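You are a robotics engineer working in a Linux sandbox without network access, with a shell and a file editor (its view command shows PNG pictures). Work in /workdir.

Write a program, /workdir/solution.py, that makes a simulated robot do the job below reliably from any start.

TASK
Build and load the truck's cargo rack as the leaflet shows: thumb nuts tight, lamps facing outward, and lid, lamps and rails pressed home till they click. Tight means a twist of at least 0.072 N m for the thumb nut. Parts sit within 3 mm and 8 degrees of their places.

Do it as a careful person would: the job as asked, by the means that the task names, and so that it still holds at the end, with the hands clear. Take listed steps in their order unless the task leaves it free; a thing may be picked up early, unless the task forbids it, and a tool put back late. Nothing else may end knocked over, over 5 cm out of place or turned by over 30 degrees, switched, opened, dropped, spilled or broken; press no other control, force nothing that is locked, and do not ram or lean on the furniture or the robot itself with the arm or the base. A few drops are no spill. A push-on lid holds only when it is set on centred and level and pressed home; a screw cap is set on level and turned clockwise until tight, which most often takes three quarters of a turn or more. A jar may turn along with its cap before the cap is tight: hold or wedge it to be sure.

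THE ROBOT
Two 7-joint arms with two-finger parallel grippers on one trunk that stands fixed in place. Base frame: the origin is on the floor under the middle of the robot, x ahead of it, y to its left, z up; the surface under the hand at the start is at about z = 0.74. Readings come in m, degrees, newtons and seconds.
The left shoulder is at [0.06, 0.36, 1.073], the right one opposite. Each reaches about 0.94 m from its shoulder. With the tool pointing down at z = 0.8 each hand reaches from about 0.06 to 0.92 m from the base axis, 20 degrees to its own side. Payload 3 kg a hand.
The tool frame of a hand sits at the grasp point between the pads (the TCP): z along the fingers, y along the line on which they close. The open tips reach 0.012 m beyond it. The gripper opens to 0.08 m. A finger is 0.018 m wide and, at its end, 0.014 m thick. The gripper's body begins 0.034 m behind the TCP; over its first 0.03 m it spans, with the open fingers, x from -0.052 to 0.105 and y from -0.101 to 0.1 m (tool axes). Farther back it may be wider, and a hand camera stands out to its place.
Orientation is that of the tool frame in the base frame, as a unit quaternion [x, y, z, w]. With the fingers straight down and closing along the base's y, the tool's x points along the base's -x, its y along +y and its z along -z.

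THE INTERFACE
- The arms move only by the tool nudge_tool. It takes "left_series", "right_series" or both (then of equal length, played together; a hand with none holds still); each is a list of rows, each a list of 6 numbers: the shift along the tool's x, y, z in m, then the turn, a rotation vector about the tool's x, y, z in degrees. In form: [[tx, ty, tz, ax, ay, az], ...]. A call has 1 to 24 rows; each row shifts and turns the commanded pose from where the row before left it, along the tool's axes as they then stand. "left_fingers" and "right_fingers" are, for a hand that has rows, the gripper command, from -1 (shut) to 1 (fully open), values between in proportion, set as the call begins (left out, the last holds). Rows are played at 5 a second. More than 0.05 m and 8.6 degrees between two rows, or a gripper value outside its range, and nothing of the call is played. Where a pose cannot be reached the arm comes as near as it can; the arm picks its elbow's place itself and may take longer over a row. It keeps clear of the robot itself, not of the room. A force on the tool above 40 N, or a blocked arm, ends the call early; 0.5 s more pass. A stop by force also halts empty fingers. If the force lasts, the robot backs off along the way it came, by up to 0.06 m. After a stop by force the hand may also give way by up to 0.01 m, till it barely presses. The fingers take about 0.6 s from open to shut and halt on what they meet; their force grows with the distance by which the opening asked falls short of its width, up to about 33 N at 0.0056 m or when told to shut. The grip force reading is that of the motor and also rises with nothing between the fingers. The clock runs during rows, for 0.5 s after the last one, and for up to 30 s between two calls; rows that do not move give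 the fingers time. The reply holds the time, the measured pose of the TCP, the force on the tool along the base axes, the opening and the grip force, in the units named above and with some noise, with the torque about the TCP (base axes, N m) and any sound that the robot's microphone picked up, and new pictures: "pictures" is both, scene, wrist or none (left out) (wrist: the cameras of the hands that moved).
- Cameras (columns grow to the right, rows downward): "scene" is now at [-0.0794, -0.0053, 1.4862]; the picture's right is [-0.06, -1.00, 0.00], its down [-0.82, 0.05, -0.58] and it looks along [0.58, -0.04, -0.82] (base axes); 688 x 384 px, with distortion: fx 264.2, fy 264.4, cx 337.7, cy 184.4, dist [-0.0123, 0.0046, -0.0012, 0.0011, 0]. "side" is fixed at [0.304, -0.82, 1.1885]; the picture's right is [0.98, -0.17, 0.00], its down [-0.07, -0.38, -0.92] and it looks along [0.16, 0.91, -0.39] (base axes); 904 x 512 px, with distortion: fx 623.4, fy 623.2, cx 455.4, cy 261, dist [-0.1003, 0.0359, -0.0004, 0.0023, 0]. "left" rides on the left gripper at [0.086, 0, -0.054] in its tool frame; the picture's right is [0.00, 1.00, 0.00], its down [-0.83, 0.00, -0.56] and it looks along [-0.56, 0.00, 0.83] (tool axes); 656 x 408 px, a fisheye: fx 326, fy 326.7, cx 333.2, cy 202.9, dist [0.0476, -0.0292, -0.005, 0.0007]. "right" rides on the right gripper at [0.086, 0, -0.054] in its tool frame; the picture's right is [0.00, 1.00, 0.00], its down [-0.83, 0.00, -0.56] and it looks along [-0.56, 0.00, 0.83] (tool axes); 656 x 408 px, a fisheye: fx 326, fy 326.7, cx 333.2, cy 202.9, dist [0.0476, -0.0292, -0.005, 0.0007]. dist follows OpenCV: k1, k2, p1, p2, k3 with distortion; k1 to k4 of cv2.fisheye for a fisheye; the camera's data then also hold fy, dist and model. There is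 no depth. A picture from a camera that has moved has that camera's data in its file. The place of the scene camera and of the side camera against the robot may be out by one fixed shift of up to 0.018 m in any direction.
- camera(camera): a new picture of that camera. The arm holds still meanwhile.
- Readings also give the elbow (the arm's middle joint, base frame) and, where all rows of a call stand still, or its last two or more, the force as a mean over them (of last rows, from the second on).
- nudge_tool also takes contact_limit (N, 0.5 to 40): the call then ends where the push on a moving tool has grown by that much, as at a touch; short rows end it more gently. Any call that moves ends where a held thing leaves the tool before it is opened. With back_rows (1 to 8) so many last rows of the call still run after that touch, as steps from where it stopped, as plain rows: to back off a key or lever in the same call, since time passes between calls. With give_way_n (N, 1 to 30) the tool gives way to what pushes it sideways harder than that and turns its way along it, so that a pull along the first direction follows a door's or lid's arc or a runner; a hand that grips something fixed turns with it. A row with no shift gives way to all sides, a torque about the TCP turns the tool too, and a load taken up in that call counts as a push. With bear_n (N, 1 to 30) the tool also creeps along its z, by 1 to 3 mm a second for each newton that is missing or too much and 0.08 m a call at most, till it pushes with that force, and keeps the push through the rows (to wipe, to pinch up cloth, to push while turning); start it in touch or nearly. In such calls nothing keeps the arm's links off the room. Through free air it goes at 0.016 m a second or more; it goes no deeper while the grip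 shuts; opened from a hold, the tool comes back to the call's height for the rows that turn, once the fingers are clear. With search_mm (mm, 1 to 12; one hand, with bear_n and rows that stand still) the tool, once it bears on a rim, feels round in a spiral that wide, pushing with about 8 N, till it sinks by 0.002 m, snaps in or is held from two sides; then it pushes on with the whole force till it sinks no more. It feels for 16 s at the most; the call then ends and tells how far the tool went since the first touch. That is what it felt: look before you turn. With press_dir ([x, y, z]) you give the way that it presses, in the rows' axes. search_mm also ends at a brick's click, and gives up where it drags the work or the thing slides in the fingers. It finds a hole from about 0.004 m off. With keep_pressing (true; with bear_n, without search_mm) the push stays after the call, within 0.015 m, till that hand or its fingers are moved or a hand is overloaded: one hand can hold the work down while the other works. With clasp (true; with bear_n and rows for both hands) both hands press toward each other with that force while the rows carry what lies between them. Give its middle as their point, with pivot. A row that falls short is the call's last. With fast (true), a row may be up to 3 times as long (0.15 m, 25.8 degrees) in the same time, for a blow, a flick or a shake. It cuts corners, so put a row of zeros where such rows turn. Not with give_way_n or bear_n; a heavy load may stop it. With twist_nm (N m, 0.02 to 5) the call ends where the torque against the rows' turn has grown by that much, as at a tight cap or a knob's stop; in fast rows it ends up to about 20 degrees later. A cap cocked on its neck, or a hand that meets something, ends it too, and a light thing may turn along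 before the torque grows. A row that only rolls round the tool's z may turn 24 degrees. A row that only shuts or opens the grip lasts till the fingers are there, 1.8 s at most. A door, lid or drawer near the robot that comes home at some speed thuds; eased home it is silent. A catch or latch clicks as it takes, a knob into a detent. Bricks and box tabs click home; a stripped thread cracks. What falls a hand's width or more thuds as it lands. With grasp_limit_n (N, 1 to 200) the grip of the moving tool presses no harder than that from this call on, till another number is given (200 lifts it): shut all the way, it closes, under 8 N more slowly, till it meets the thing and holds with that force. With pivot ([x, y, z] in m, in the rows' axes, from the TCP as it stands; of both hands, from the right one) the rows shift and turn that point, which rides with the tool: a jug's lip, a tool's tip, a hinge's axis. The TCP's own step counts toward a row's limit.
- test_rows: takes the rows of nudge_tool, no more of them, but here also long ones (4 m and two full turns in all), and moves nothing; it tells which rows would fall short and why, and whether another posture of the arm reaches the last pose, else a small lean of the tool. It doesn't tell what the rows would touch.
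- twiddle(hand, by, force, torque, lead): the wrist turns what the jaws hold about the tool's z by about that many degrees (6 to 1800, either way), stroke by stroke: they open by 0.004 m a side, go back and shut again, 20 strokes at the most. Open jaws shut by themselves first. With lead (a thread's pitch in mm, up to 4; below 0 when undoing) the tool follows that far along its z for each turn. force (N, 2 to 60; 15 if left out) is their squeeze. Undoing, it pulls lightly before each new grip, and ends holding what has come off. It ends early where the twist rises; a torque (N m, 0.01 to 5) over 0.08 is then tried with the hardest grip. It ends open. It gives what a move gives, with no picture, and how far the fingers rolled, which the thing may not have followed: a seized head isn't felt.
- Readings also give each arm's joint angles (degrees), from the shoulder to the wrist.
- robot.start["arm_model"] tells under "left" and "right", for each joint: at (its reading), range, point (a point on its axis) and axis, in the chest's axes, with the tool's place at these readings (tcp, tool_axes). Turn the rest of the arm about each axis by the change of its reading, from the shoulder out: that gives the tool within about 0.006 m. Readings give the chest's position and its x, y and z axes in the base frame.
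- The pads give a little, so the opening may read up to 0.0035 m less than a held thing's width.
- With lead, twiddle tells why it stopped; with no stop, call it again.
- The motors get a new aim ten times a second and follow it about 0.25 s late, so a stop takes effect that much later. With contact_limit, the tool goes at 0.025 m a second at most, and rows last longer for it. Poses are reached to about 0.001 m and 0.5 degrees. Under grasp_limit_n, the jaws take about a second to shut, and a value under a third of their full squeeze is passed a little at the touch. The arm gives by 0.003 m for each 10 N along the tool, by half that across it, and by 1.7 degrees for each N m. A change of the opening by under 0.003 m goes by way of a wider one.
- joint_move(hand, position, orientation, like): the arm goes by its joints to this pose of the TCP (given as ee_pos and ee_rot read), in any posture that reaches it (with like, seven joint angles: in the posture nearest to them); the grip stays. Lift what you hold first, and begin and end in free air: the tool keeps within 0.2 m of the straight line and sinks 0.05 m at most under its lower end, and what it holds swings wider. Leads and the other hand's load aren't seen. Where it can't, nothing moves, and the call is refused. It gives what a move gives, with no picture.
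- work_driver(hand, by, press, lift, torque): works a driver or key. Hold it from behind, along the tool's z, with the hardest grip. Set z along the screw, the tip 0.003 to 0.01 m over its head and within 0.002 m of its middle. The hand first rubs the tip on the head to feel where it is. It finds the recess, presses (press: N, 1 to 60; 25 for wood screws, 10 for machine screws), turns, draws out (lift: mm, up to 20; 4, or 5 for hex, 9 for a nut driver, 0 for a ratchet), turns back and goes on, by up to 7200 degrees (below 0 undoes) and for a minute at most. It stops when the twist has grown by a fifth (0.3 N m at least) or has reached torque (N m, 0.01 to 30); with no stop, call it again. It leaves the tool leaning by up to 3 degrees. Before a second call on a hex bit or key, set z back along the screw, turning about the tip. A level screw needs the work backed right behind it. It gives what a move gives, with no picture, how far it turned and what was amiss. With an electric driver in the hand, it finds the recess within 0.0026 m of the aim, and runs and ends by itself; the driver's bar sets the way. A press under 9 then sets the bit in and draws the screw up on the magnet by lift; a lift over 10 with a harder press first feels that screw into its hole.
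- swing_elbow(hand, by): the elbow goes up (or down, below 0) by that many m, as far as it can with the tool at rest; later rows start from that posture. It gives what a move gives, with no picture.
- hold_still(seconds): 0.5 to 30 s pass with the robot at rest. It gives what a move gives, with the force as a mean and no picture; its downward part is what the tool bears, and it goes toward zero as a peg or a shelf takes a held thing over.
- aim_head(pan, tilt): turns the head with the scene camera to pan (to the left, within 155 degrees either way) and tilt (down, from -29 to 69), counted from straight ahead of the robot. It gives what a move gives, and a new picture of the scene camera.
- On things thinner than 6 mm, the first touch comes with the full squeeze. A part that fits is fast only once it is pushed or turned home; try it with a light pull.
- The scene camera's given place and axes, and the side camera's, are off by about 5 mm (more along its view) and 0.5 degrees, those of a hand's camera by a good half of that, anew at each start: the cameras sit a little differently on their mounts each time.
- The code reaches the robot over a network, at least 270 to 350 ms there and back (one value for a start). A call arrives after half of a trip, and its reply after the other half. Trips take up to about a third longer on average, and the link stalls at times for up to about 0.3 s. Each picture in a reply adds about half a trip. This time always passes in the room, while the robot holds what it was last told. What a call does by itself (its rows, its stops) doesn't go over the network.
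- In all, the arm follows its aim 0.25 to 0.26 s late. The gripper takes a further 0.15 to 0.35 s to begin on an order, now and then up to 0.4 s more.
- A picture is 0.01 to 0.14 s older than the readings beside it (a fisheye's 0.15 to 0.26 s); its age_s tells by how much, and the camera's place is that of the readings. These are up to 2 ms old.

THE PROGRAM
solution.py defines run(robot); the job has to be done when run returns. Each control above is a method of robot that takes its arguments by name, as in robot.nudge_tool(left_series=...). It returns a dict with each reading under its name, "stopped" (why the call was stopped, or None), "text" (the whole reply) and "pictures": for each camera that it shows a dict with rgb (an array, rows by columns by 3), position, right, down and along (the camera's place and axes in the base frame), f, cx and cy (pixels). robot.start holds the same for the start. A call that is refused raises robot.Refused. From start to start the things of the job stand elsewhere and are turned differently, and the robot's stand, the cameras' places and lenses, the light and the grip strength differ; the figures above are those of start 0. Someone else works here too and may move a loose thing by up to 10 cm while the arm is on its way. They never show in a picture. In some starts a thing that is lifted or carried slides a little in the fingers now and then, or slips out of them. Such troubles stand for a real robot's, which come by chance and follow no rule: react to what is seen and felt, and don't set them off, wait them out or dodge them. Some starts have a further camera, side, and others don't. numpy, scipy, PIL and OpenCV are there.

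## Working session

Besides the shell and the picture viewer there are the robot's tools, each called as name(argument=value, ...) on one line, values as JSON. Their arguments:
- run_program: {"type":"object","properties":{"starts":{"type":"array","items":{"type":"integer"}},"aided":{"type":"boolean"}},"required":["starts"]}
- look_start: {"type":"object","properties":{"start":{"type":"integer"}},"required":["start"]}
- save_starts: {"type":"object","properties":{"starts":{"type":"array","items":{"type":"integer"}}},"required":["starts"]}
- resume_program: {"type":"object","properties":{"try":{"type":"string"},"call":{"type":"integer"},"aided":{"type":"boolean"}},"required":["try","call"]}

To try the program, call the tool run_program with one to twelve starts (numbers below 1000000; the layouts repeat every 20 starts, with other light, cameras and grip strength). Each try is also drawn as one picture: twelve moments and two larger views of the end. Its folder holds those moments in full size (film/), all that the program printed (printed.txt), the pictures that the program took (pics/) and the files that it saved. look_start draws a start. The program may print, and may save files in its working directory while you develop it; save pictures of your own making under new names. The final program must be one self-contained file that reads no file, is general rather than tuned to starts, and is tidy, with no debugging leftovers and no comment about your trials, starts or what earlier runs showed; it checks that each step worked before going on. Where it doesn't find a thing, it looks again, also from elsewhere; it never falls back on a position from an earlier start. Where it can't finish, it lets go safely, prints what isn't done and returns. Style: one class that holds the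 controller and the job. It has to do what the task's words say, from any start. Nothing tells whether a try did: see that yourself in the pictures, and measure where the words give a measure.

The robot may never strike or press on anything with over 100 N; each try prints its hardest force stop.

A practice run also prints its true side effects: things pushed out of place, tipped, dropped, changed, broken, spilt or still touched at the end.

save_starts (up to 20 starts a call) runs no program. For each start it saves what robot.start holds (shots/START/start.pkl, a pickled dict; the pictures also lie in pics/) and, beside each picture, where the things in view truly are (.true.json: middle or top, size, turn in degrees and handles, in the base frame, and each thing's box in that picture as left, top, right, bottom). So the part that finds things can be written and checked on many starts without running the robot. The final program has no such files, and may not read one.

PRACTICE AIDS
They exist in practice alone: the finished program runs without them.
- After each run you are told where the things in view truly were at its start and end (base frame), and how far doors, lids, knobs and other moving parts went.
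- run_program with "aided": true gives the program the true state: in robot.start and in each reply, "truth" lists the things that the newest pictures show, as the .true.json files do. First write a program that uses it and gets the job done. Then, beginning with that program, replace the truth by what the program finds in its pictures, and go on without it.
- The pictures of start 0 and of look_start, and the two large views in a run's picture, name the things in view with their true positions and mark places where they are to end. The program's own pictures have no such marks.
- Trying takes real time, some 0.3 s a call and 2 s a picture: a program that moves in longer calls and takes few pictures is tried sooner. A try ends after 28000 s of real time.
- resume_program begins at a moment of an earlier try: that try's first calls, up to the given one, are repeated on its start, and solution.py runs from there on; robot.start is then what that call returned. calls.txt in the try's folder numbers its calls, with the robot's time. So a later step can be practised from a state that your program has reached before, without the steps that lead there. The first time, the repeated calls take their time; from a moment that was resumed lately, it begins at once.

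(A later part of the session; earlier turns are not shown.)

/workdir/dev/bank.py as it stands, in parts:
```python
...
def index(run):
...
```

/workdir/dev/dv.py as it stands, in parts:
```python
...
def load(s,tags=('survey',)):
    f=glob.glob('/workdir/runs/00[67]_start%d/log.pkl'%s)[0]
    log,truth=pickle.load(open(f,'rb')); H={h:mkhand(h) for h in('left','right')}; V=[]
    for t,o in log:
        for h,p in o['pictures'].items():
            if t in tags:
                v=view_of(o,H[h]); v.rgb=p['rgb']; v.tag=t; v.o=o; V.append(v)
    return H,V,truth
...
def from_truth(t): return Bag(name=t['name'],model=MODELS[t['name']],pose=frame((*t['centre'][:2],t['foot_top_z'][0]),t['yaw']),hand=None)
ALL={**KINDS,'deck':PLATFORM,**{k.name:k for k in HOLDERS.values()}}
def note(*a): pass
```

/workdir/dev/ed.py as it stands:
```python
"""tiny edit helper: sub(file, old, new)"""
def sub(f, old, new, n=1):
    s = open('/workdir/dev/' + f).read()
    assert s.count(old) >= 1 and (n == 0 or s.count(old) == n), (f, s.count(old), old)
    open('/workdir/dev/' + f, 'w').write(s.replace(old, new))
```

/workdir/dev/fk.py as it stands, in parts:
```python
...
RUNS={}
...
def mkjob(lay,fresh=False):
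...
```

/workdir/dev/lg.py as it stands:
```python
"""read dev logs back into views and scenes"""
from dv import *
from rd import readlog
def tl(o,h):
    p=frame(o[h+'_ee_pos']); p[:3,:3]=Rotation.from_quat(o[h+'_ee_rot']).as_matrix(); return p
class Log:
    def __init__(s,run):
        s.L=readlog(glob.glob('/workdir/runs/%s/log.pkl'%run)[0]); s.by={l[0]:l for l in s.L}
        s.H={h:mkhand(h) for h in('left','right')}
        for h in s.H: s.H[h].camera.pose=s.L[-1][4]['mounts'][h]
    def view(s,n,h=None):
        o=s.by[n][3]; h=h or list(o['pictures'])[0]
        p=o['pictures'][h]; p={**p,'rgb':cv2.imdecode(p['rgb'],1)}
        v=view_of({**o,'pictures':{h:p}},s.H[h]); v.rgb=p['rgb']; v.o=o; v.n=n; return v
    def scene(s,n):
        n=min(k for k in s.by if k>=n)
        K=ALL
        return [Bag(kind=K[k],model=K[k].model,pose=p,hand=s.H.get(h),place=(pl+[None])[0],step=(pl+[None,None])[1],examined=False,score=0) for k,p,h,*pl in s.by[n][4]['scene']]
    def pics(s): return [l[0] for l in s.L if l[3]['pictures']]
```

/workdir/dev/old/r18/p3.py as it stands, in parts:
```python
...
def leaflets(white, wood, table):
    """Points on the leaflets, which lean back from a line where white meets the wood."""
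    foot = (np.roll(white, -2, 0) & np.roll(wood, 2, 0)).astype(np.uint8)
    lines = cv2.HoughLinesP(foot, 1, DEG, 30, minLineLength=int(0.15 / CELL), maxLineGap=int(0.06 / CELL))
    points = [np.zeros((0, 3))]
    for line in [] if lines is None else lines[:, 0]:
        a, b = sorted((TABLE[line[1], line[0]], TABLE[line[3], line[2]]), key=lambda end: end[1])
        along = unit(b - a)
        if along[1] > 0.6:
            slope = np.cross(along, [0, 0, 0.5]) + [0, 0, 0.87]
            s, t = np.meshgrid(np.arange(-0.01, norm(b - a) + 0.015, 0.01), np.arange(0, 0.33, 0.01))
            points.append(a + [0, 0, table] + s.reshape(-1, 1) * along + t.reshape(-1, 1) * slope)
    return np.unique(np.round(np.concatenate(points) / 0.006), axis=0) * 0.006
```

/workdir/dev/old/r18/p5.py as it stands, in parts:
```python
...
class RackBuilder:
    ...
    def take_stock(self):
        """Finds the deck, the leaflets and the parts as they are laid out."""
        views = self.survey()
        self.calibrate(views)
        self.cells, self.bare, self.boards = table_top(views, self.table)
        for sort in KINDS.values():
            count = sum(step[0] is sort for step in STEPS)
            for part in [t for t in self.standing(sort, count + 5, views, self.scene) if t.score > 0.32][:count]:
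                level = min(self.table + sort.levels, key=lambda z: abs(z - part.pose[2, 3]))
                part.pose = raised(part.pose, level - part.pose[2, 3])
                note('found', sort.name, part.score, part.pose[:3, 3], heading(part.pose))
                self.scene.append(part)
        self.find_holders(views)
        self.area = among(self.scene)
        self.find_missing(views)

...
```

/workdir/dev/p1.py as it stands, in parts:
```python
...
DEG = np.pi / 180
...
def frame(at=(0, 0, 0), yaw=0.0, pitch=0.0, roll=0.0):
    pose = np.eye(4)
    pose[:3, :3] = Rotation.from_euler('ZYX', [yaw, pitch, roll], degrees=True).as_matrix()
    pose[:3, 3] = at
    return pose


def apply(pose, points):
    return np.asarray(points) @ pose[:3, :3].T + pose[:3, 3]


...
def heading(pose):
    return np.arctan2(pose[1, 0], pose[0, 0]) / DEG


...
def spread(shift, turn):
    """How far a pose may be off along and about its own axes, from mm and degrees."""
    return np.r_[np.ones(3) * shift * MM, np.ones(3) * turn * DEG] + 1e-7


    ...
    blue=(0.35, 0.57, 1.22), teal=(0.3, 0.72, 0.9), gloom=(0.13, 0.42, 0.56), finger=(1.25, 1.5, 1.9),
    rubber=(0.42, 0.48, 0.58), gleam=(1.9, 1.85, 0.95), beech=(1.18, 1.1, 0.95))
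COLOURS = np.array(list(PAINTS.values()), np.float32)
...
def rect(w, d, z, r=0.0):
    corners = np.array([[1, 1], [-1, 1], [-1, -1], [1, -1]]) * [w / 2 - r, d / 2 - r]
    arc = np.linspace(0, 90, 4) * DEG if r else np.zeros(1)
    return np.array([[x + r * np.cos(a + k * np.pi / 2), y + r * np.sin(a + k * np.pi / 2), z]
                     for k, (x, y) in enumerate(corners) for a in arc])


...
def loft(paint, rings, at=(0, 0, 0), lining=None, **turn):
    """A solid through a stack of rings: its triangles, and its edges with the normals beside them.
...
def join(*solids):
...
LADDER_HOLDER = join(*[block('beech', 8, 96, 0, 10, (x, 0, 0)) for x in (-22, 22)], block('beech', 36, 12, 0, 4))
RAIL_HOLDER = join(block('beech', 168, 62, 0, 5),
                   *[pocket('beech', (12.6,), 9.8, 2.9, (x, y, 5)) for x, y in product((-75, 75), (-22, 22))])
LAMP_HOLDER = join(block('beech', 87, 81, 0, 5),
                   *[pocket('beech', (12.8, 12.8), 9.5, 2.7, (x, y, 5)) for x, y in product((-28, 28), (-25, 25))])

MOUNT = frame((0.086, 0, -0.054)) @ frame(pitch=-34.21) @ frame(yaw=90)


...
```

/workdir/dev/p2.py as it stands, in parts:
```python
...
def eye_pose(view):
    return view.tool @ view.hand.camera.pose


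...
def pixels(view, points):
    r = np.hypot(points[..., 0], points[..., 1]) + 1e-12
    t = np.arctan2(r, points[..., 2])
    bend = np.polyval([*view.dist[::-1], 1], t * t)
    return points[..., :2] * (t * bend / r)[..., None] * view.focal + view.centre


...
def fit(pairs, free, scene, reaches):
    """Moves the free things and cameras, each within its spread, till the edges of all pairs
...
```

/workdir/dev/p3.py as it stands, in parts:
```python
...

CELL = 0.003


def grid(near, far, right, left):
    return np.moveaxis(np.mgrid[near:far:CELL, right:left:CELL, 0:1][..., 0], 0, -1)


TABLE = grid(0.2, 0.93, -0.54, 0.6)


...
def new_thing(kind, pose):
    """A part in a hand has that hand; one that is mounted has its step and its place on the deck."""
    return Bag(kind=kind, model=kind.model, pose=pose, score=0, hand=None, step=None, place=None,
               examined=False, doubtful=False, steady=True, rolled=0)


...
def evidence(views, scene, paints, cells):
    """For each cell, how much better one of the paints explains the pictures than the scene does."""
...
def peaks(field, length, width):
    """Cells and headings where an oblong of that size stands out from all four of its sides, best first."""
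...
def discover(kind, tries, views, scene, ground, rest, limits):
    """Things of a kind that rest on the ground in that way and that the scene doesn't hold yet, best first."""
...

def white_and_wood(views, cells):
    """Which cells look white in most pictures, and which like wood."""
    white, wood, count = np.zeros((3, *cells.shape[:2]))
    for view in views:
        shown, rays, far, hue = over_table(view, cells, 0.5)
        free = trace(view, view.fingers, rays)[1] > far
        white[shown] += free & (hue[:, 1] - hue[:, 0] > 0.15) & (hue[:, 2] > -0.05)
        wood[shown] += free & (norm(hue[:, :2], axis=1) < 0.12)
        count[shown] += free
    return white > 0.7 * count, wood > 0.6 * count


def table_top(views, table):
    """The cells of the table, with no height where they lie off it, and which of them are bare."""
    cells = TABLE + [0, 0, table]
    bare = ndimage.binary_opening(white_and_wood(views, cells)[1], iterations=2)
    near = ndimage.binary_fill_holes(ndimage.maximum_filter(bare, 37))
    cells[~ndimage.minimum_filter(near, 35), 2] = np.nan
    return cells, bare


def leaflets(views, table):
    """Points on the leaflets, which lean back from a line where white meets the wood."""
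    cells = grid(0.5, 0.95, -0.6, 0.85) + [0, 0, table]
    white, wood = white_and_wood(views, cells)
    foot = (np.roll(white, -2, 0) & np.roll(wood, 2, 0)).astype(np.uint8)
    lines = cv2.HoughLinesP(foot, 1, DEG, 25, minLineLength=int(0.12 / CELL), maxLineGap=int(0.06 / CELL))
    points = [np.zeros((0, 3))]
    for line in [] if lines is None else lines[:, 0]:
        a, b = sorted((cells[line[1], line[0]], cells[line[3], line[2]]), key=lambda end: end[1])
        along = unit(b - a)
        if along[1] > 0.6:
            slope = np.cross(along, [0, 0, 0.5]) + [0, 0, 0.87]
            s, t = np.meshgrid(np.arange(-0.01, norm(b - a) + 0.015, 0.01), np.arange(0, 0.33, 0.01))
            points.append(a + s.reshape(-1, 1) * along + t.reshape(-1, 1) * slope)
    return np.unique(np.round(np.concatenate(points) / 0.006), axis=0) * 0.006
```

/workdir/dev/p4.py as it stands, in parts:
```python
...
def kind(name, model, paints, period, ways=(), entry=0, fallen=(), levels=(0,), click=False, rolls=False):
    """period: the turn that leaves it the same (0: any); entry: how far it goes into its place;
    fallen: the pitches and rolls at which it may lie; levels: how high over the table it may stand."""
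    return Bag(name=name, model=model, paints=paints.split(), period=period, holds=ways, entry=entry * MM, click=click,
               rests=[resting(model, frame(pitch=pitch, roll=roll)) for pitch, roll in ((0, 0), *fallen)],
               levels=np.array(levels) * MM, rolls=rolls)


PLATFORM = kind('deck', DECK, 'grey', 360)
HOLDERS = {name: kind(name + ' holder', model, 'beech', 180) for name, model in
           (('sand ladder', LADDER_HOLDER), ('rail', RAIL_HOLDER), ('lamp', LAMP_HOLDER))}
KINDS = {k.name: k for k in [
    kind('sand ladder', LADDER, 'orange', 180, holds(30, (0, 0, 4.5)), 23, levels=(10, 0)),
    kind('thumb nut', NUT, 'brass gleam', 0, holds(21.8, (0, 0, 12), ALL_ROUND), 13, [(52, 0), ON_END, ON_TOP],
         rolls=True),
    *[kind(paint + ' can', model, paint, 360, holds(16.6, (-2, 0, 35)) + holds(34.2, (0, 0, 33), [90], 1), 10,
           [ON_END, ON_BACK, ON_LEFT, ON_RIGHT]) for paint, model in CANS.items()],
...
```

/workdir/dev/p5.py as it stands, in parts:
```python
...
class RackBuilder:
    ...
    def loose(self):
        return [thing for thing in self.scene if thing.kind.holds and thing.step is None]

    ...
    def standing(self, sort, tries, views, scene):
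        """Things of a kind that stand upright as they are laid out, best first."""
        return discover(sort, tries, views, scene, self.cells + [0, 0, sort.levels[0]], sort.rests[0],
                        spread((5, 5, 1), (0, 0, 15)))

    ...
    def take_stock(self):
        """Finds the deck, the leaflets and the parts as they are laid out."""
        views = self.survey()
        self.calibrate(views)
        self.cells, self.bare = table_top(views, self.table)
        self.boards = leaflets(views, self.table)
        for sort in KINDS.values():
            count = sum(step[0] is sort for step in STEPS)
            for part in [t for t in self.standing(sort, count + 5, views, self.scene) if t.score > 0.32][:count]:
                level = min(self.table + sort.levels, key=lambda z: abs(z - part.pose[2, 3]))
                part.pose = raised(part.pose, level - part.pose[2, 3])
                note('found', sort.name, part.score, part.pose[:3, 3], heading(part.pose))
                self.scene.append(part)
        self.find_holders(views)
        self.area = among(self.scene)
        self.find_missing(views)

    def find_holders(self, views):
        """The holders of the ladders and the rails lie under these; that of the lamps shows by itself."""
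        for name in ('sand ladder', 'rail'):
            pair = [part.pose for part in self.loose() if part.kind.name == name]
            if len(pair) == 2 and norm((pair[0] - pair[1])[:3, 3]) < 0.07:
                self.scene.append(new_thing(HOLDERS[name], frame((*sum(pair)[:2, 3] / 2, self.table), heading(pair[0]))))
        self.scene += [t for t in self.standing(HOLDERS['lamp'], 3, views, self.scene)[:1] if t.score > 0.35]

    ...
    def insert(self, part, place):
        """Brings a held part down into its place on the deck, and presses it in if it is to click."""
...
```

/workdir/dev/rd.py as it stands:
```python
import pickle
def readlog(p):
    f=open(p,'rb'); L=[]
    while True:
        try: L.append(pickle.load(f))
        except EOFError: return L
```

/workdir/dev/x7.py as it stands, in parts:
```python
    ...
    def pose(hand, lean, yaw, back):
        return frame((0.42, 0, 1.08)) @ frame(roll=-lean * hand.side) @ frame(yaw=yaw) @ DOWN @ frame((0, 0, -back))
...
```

View /workdir/v/x.png

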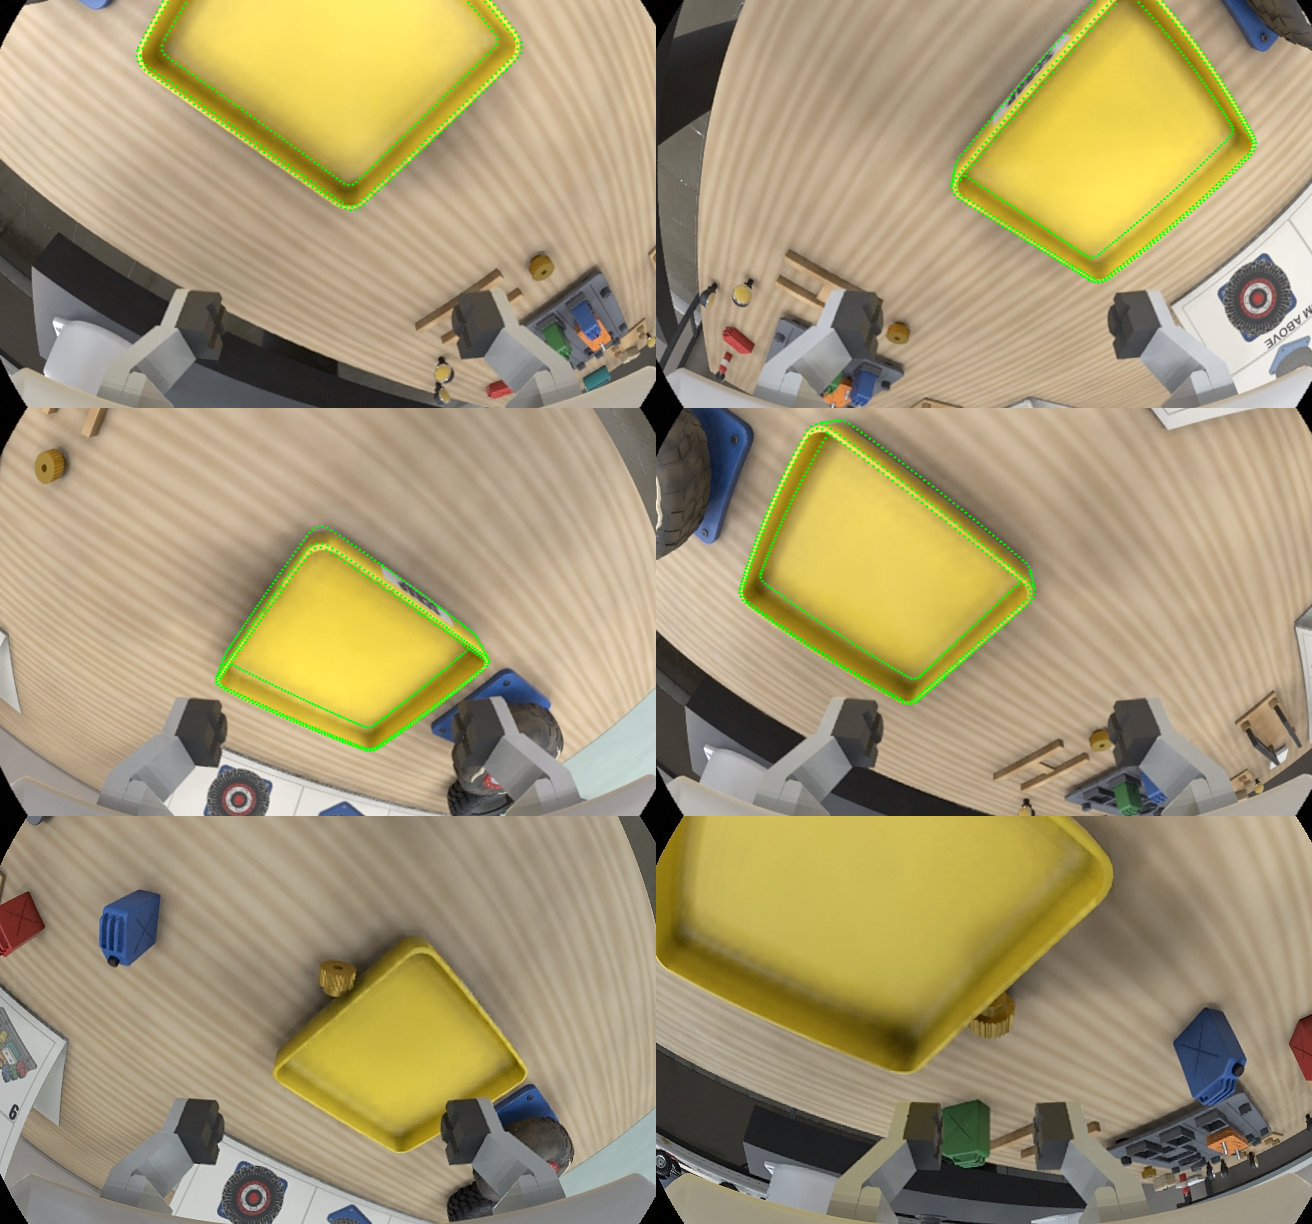

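```bash
cd /workdir/dev; export OMP_NUM_THREADS=1 OPENBLAS_NUM_THREADS=1; cat > /tmp/a.py <<'E'
import sys; sys.path.insert(0,'/workdir/dev')
from lg import *
L=Log('020_start69'); V=[L.view(n) for n in L.pics() if 197<n<218 and not 201<n<208]; table=L.L[-1][4]['table']
def tray(w,d,h,tp,wall,r,floor=2): return join(loft('yellow',[rect(w-2*tp,d-2*tp,0,r),rect(w,d,h,r),rect(w-2*wall,d-2*wall,h,r-wall),rect(w-2*wall-2*tp,d-2*wall-2*tp,floor,r-wall)]))
P=dict(w=150,d=134,h=26,tp=0,wall=2.5,r=8); pose=frame((0.533,0.356,table),90)
def ev(P):
    k=kind('tray',tray(**P),'yellow',180); t=new_thing(k,pose)
    return fit([(v,t) for v in V[::2]],[(t,spread((8,8,0),(0,0,5)))],[],(6,3,2)),t
best,t=ev(P); pose=t.pose
for st in (2,1,1,0.5):
    for k in P:
        for s in(-st,st):
            while 1:
                Q={**P,k:P[k]+s}
                if Q['wall']<1 or Q['r']<=Q['wall']: break
                sh,t=ev(Q)
                if sh>best: best,P,pose=sh,Q,t.pose
                else: break
    print(best,P,pose[:3,3])
v=V[1]; c=apply(inv(eye_pose(v)),pose[:3,3]); uv=pixels(v,c).astype(int); print(v.image[uv[1],uv[0]])
E
python3 /tmp/a.py
```

```text
0.43682965261428847 {'w': 150, 'd': 136, 'h': 26, 'tp': 2, 'wall': 2.5, 'r': 12} [0.53 0.36 0.74]
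0.44160246647373863 {'w': 150, 'd': 136, 'h': 26, 'tp': 1, 'wall': 2.5, 'r': 11} [0.53 0.36 0.74]
0.44160246647373863 {'w': 150, 'd': 136, 'h': 26, 'tp': 1, 'wall': 2.5, 'r': 11} [0.53 0.36 0.74]
0.4491905905469624 {'w': 150, 'd': 136, 'h': 26.5, 'tp': 1, 'wall': 2.5, 'r': 12.0} [0.53 0.36 0.74]
[1.46 1.45 0.54]
```

```bash
cd /workdir/dev; export OMP_NUM_THREADS=1 OPENBLAS_NUM_THREADS=1; python3 - <<'E'
from ed import sub
sub('p1.py',"beech=(1.18, 1.1, 0.95))","beech=(1.18, 1.1, 0.95), lemon=(1.35, 1.32, 0.45))")
sub('p1.py',"\nMOUNT = frame(","""TRAY = join(loft('lemon', [rect(148, 134, 0, 12), rect(150, 136, 26.5, 12), rect(145, 131, 26.5, 9.5),
                           rect(143, 129, 2, 9.5)]))

MOUNT = frame(""")
sub('p4.py',"""HOLDERS = {name: kind(name + ' holder', model, 'beech', 180) for name, model in
           (('sand ladder', LADDER_HOLDER), ('rail', RAIL_HOLDER), ('lamp', LAMP_HOLDER))}
""","""HOLDERS = {name: kind(name + ' holder', model, 'beech', 180) for name, model in
           (('sand ladder', LADDER_HOLDER), ('rail', RAIL_HOLDER))}
FURNISHINGS = [kind('lamp holder', LAMP_HOLDER, 'beech', 180), kind('tray', TRAY, 'lemon', 180)]
""")
sub('p5.py',"""        for sort in KINDS.values():
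            count = sum""","""        self.scene += [t for t in self.standing(FURNISHINGS[1], 2, views, self.scene)[:1] if t.score > 0.3]
        for sort in KINDS.values():
            count = sum""")
sub('p5.py',"self.standing(HOLDERS['lamp'], 3,","self.standing(FURNISHINGS[0], 3,")
sub('dv.py',"for k in HOLDERS.values()}","for k in [*HOLDERS.values(),*FURNISHINGS]}")
E
cat > /tmp/a.py <<'E'
import sys; sys.path.insert(0,'/workdir/dev')
from fk import *
for lay in range(20):
    L=Log(RUNS[lay]); views=[L.view(n,h) for n in range(1,7) for h in('left','right')]
    table=L.L[-1][4]['table']; cells,_=table_top(views,table); K=FURNISHINGS[1]; t=time.time()
    f=discover(K,2,views,L.scene(8)[:1],cells,K.rests[0],spread((5,5,1),(0,0,15)))
    print(lay,[(round(x.score,2),x.pose[:3,3]*1000,round(heading(x.pose))) for x in f],'%.1f s'%(time.time()-t))
E
python3 /tmp/a.py
```

```text
0 [(np.float64(0.65), array([481.63, 454.54, 738.77]), 90)] 2.4 s
1 [(np.float64(0.61), array([481.58, 454.12, 738.77]), 90)] 2.5 s
2 [(np.float64(0.64), array([631.24, 454.49, 739.27]), 90)] 2.6 s
3 [] 2.2 s
4 [(np.float64(0.63), array([481.46, 454.67, 738.63]), 90)] 2.4 s
5 [] 2.2 s
6 [(np.float64(0.63), array([581.39, 404.7 , 738.47]), 90)] 2.5 s
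7 [] 2.2 s
8 [] 3.1 s
9 [(np.float64(0.65), array([530.95, 354.79, 738.68]), 90)] 3.1 s
10 [] 2.2 s
11 [(np.float64(0.57), array([579.98, 455.  , 738.48]), 90)] 2.4 s
12 [(np.float64(0.59), array([631.55, 454.33, 738.42]), 90)] 3.4 s
13 [(np.float64(0.59), array([629.42, 403.63, 737.84]), 90)] 2.7 s
14 [(np.float64(0.64), array([481.54, 404.62, 738.68]), 90)] 2.6 s
15 [(np.float64(0.62), array([581.19, 404.5 , 738.56]), 90)] 2.7 s
16 [] 2.5 s
17 [(np.float64(0.63), array([481.86, 454.66, 738.67]), 90)] 2.4 s
18 [(np.float64(0.62), array([580.78, 404.51, 737.92]), 90)] 2.6 s
19 [(np.float64(0.63), array([631.37, 454.51, 739.38]), 90)] 2.8 s
```

```bash
cd /workdir/dev; export OMP_NUM_THREADS=1 OPENBLAS_NUM_THREADS=1; python3 - <<'E'
from ed import sub
sub('p3.py',"TABLE = grid(0.2, 0.93, -0.54, 0.6)","TABLE = grid(0.2, 0.93, -0.54, 0.68)")
E
sed -i 's/for lay in range(20)/for lay in (3,5,7,8,10,16)/' /tmp/a.py; python3 /tmp/a.py
```

```text
3 [(np.float64(0.66), array([481.49, 555.72, 738.49]), 90)] 2.7 s
5 [(np.float64(0.61), array([482.73, 504.63, 737.86]), 90)] 2.6 s
7 [(np.float64(0.67), array([632.  , 505.06, 738.44]), 90)] 2.8 s
8 [(np.float64(0.7), array([531.37, 554.99, 739.96]), 90)] 2.7 s
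10 [] 2.5 s
16 [(np.float64(0.65), array([581.86, 504.91, 737.99]), 90)] 2.9 s
```

```bash
cd /workdir/dev; export OMP_NUM_THREADS=1 OPENBLAS_NUM_THREADS=1; python3 - <<'E'
from ed import sub
s=open('p3.py').read(); old=open('old/r18/p3.py').read()
s=s[:s.index('def white_and_wood')]+old[old.index('def table_top(views, table):'):]
s=s.replace('''CELL = 0.003


def grid(near, far, right, left):
    return np.moveaxis(np.mgrid[near:far:CELL, right:left:CELL, 0:1][..., 0], 0, -1)


TABLE = grid(0.2, 0.93, -0.54, 0.68)
''','''CELL = 0.003
TABLE = np.moveaxis(np.mgrid[0.2:0.93:CELL, -0.54:0.72:CELL, 0:1][..., 0], 0, -1)
''').replace("cv2.HoughLinesP(foot, 1, DEG, 30, minLineLength=int(0.15 / CELL)","cv2.HoughLinesP(foot, 1, DEG, 25, minLineLength=int(0.12 / CELL)")
open('p3.py','w').write(s)
sub('p5.py',"        self.cells, self.bare = table_top(views, self.table)\n        self.boards = leaflets(views, self.table)\n","        self.cells, self.bare, self.boards = table_top(views, self.table)\n")
E
cat > /tmp/a.py <<'E'
import sys; sys.path.insert(0,'/workdir/dev')
from fk import *
for lay in map(int,sys.argv[1:]):
    t=time.time(); job=mkjob(lay,True); low=job.boards[job.boards[:,2]<job.table+0.005]; ys=np.sort(low[:,1]); gaps=np.flatnonzero(np.diff(ys)>0.03)
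    print(lay,RUNS[lay],len(job.scene),[(t.kind.name,round(t.score,2)) for t in job.scene if not t.kind.holds and t.score],'leaflets y',np.r_[ys[0],np.c_[ys[gaps],ys[gaps+1]].ravel(),ys[-1]],'min',min((round(t.score,2),t.kind.name) for t in job.loose()),'%.0f s'%(time.time()-t),flush=True)
E
(python3 /tmp/a.py 0 1 2 3 4 5 6 7 8 9 > /tmp/o1.txt 2>&1 & python3 /tmp/a.py 10 11 12 13 14 15 16 17 18 19 > /tmp/o2.txt 2>&1; wait); cat /tmp/o1.txt /tmp/o2.txt | sed 's/np.float64//g'
```

```text
0 013_start0 23 [] leaflets y [-0.22  0.21  0.39  0.73] min (0, 'blue can') 58 s
1 013_start1 23 [] leaflets y [-0.17  0.26  0.39  0.73] min (0, 'blue can') 52 s
2 013_start2 23 [] leaflets y [-0.16  0.28  0.39  0.73] min (0, 'blue can') 51 s
3 013_start3 23 [] leaflets y [-0.02  0.41  0.49  0.73] min (0, 'blue can') 48 s
4 012_start24 23 [] leaflets y [-0.19  0.25  0.39  0.73] min (0, 'blue can') 63 s
5 012_start25 23 [] leaflets y [-0.19  0.25  0.44  0.73] min (0, 'blue can') 40 s
6 012_start26 22 [] leaflets y [-0.2   0.23  0.34  0.73] min (0, 'blue can') 48 s
7 012_start27 23 [] leaflets y [-0.2   0.23  0.44  0.73] min (0, 'blue can') 68 s
8 012_start28 23 [] leaflets y [-0.18  0.25  0.49  0.73] min (0, 'blue can') 43 s
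9 012_start29 23 [] leaflets y [-0.38  0.05  0.29  0.73] min (0, 'blue can') 46 s
10 014_start30 22 [] leaflets y [-0.16  0.29  0.55  0.73] min (0, 'blue can') 53 s
11 014_start31 23 [] leaflets y [-0.34  0.1   0.39  0.73] min (0, 'blue can') 77 s
12 014_start32 23 [] leaflets y [-0.19  0.25  0.4   0.73] min (0, 'blue can') 51 s
13 014_start33 23 [] leaflets y [-0.3   0.14  0.34  0.73] min (0, 'blue can') 49 s
14 014_start34 23 [] leaflets y [-0.26  0.16  0.34  0.73] min (0, 'blue can') 43 s
15 014_start35 23 [] leaflets y [-0.22  0.21  0.34  0.73] min (0, 'blue can') 46 s
16 016_start56 23 [] leaflets y [-0.17  0.27  0.44  0.73] min (0, 'blue can') 45 s
17 016_start57 23 [] leaflets y [-0.31  0.11  0.4   0.73] min (0, 'blue can') 40 s
18 016_start58 23 [] leaflets y [-0.18  0.25  0.34  0.73] min (0, 'blue can') 69 s
19 016_start59 23 [] leaflets y [-0.25  0.19  0.4   0.73] min (0, 'blue can') 69 s
```

```bash
cd /workdir/dev; export OMP_NUM_THREADS=1 OPENBLAS_NUM_THREADS=1; cat > /tmp/a.py <<'E'
import sys; sys.path.insert(0,'/workdir/dev')
from fk import *
for lay in range(20):
    sc=pickle.load(open('/tmp/job_%d.pkl'%lay,'rb'))[4]
    print(lay,[(k,round(float(s),2)) for k,p,s in sc if k in('tray','lamp holder')],min((round(float(s),2),k) for k,p,s in sc if k in KINDS))
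L=Log(RUNS[10]); views=[L.view(n,h) for n in range(1,7) for h in('left','right')]
cells,bare,_=table_top(views,0.74); f=evidence(views,[],['lemon'],cells*[1,1,0]+[0,0,0.758] if 0 else TABLE+[0,0,0.758])
print([(TABLE[c],y,np.isfinite(cells[c][2])) for c,y in peaks(f,0.15,0.136)[:3]])
E
python3 /tmp/a.py
```

```text
0 [('tray', 0.64), ('lamp holder', 0.63)] (0.37, 'tool chest')
1 [('tray', 0.61), ('lamp holder', 0.62)] (0.46, 'cool box')
2 [('tray', 0.64), ('lamp holder', 0.58)] (0.47, 'cool box')
3 [('tray', 0.66), ('lamp holder', 0.63)] (0.47, 'lamp')
4 [('tray', 0.63), ('lamp holder', 0.59)] (0.48, 'cool box')
5 [('tray', 0.61), ('lamp holder', 0.61)] (0.46, 'cool box')
6 [('tray', 0.63), ('lamp holder', 0.61)] (0.48, 'lamp')
7 [('tray', 0.67), ('lamp holder', 0.64)] (0.47, 'lamp')
8 [('tray', 0.7), ('lamp holder', 0.67)] (0.44, 'cool box')
9 [('tray', 0.65), ('lamp holder', 0.66)] (0.49, 'cool box')
10 [('lamp holder', 0.55)] (0.47, 'cool box')
11 [('tray', 0.6), ('lamp holder', 0.55)] (0.46, 'cool box')
12 [('tray', 0.59), ('lamp holder', 0.44)] (0.41, 'cool box')
13 [('tray', 0.64), ('lamp holder', 0.57)] (0.48, 'cool box')
14 [('tray', 0.64), ('lamp holder', 0.61)] (0.51, 'lamp')
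15 [('tray', 0.62), ('lamp holder', 0.51)] (0.48, 'cool box')
16 [('tray', 0.65), ('lamp holder', 0.62)] (0.4, 'lamp')
17 [('tray', 0.63), ('lamp holder', 0.58)] (0.44, 'lamp')
18 [('tray', 0.62), ('lamp holder', 0.44)] (0.44, 'cool box')
19 [('tray', 0.63), ('lamp holder', 0.56)] (0.45, 'cool box')
[(array([0.49, 0.61, 0.  ]), np.float64(95.08043665935357), np.False_)]
```

```bash
cd /workdir; ls dev | head -100; cat dev/mk.sh; wc -l dev/p*.py
```

```text
a1.py
a2.py
a3.py
a4.py
ba.py
bank.py
base.py
c1.py
c2.py
cal1.pkl
cal1.py
cal2.py
cal3.py
cal4.py
calib.pkl
col.py
d1.txt
d2.txt
deckfit.pkl
det.py
det0.pkl
det1.pkl
det105.pkl
det106.pkl
det108.pkl
det112.pkl
det113.pkl
det115.pkl
det117.pkl
det119.pkl
det2.pkl
det3.pkl
dv.py
e1.py
e2.py
e3.py
e4.py
e5.py
e9.py
ed.py
ev.py
ex1.py
exl.py
fake.py
fdeck.py
fk.py
fparts.py
geo.py
lg.py
mk.sh
old
p1.py
p2.py
p3.py
p4.py
p5.py
pl1.py
pl2.py
q1.py
q10.py
q11.py
q11b.py
q12.py
q2.py
q3.py
q4.py
q5.py
q6.py
q7.py
q8.py
q9.py
rd.py
shape.py
sm.py
sw.py
t1.py
t2.py
t3.py
t4.py
tset.py
u1.py
v0.py
which.py
wrap.py
x0.py
x1.py
x2.py
x3.py
x4.py
x5.py
x6.py
x7.py
#!/bin/bash
# mk.sh [devfile]: build solution.py; with a dev file, add the logging wrapper; without, strip the notes
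cd /workdir/dev
if [ -n "$1" ]; then cat p1.py p2.py p3.py p4.py p5.py wrap.py which.py $1 > ../solution.py; else cat p1.py p2.py p3.py p4.py p5.py | grep -v '^ *note(' > ../solution.py; fi
python3 -m py_compile ../solution.py && wc -l ../solution.py
  223 dev/p1.py
  190 dev/p2.py
  236 dev/p3.py
  288 dev/p4.py
  806 dev/p5.py
   11 dev/pl1.py
   40 dev/pl2.py
 1794 total
```

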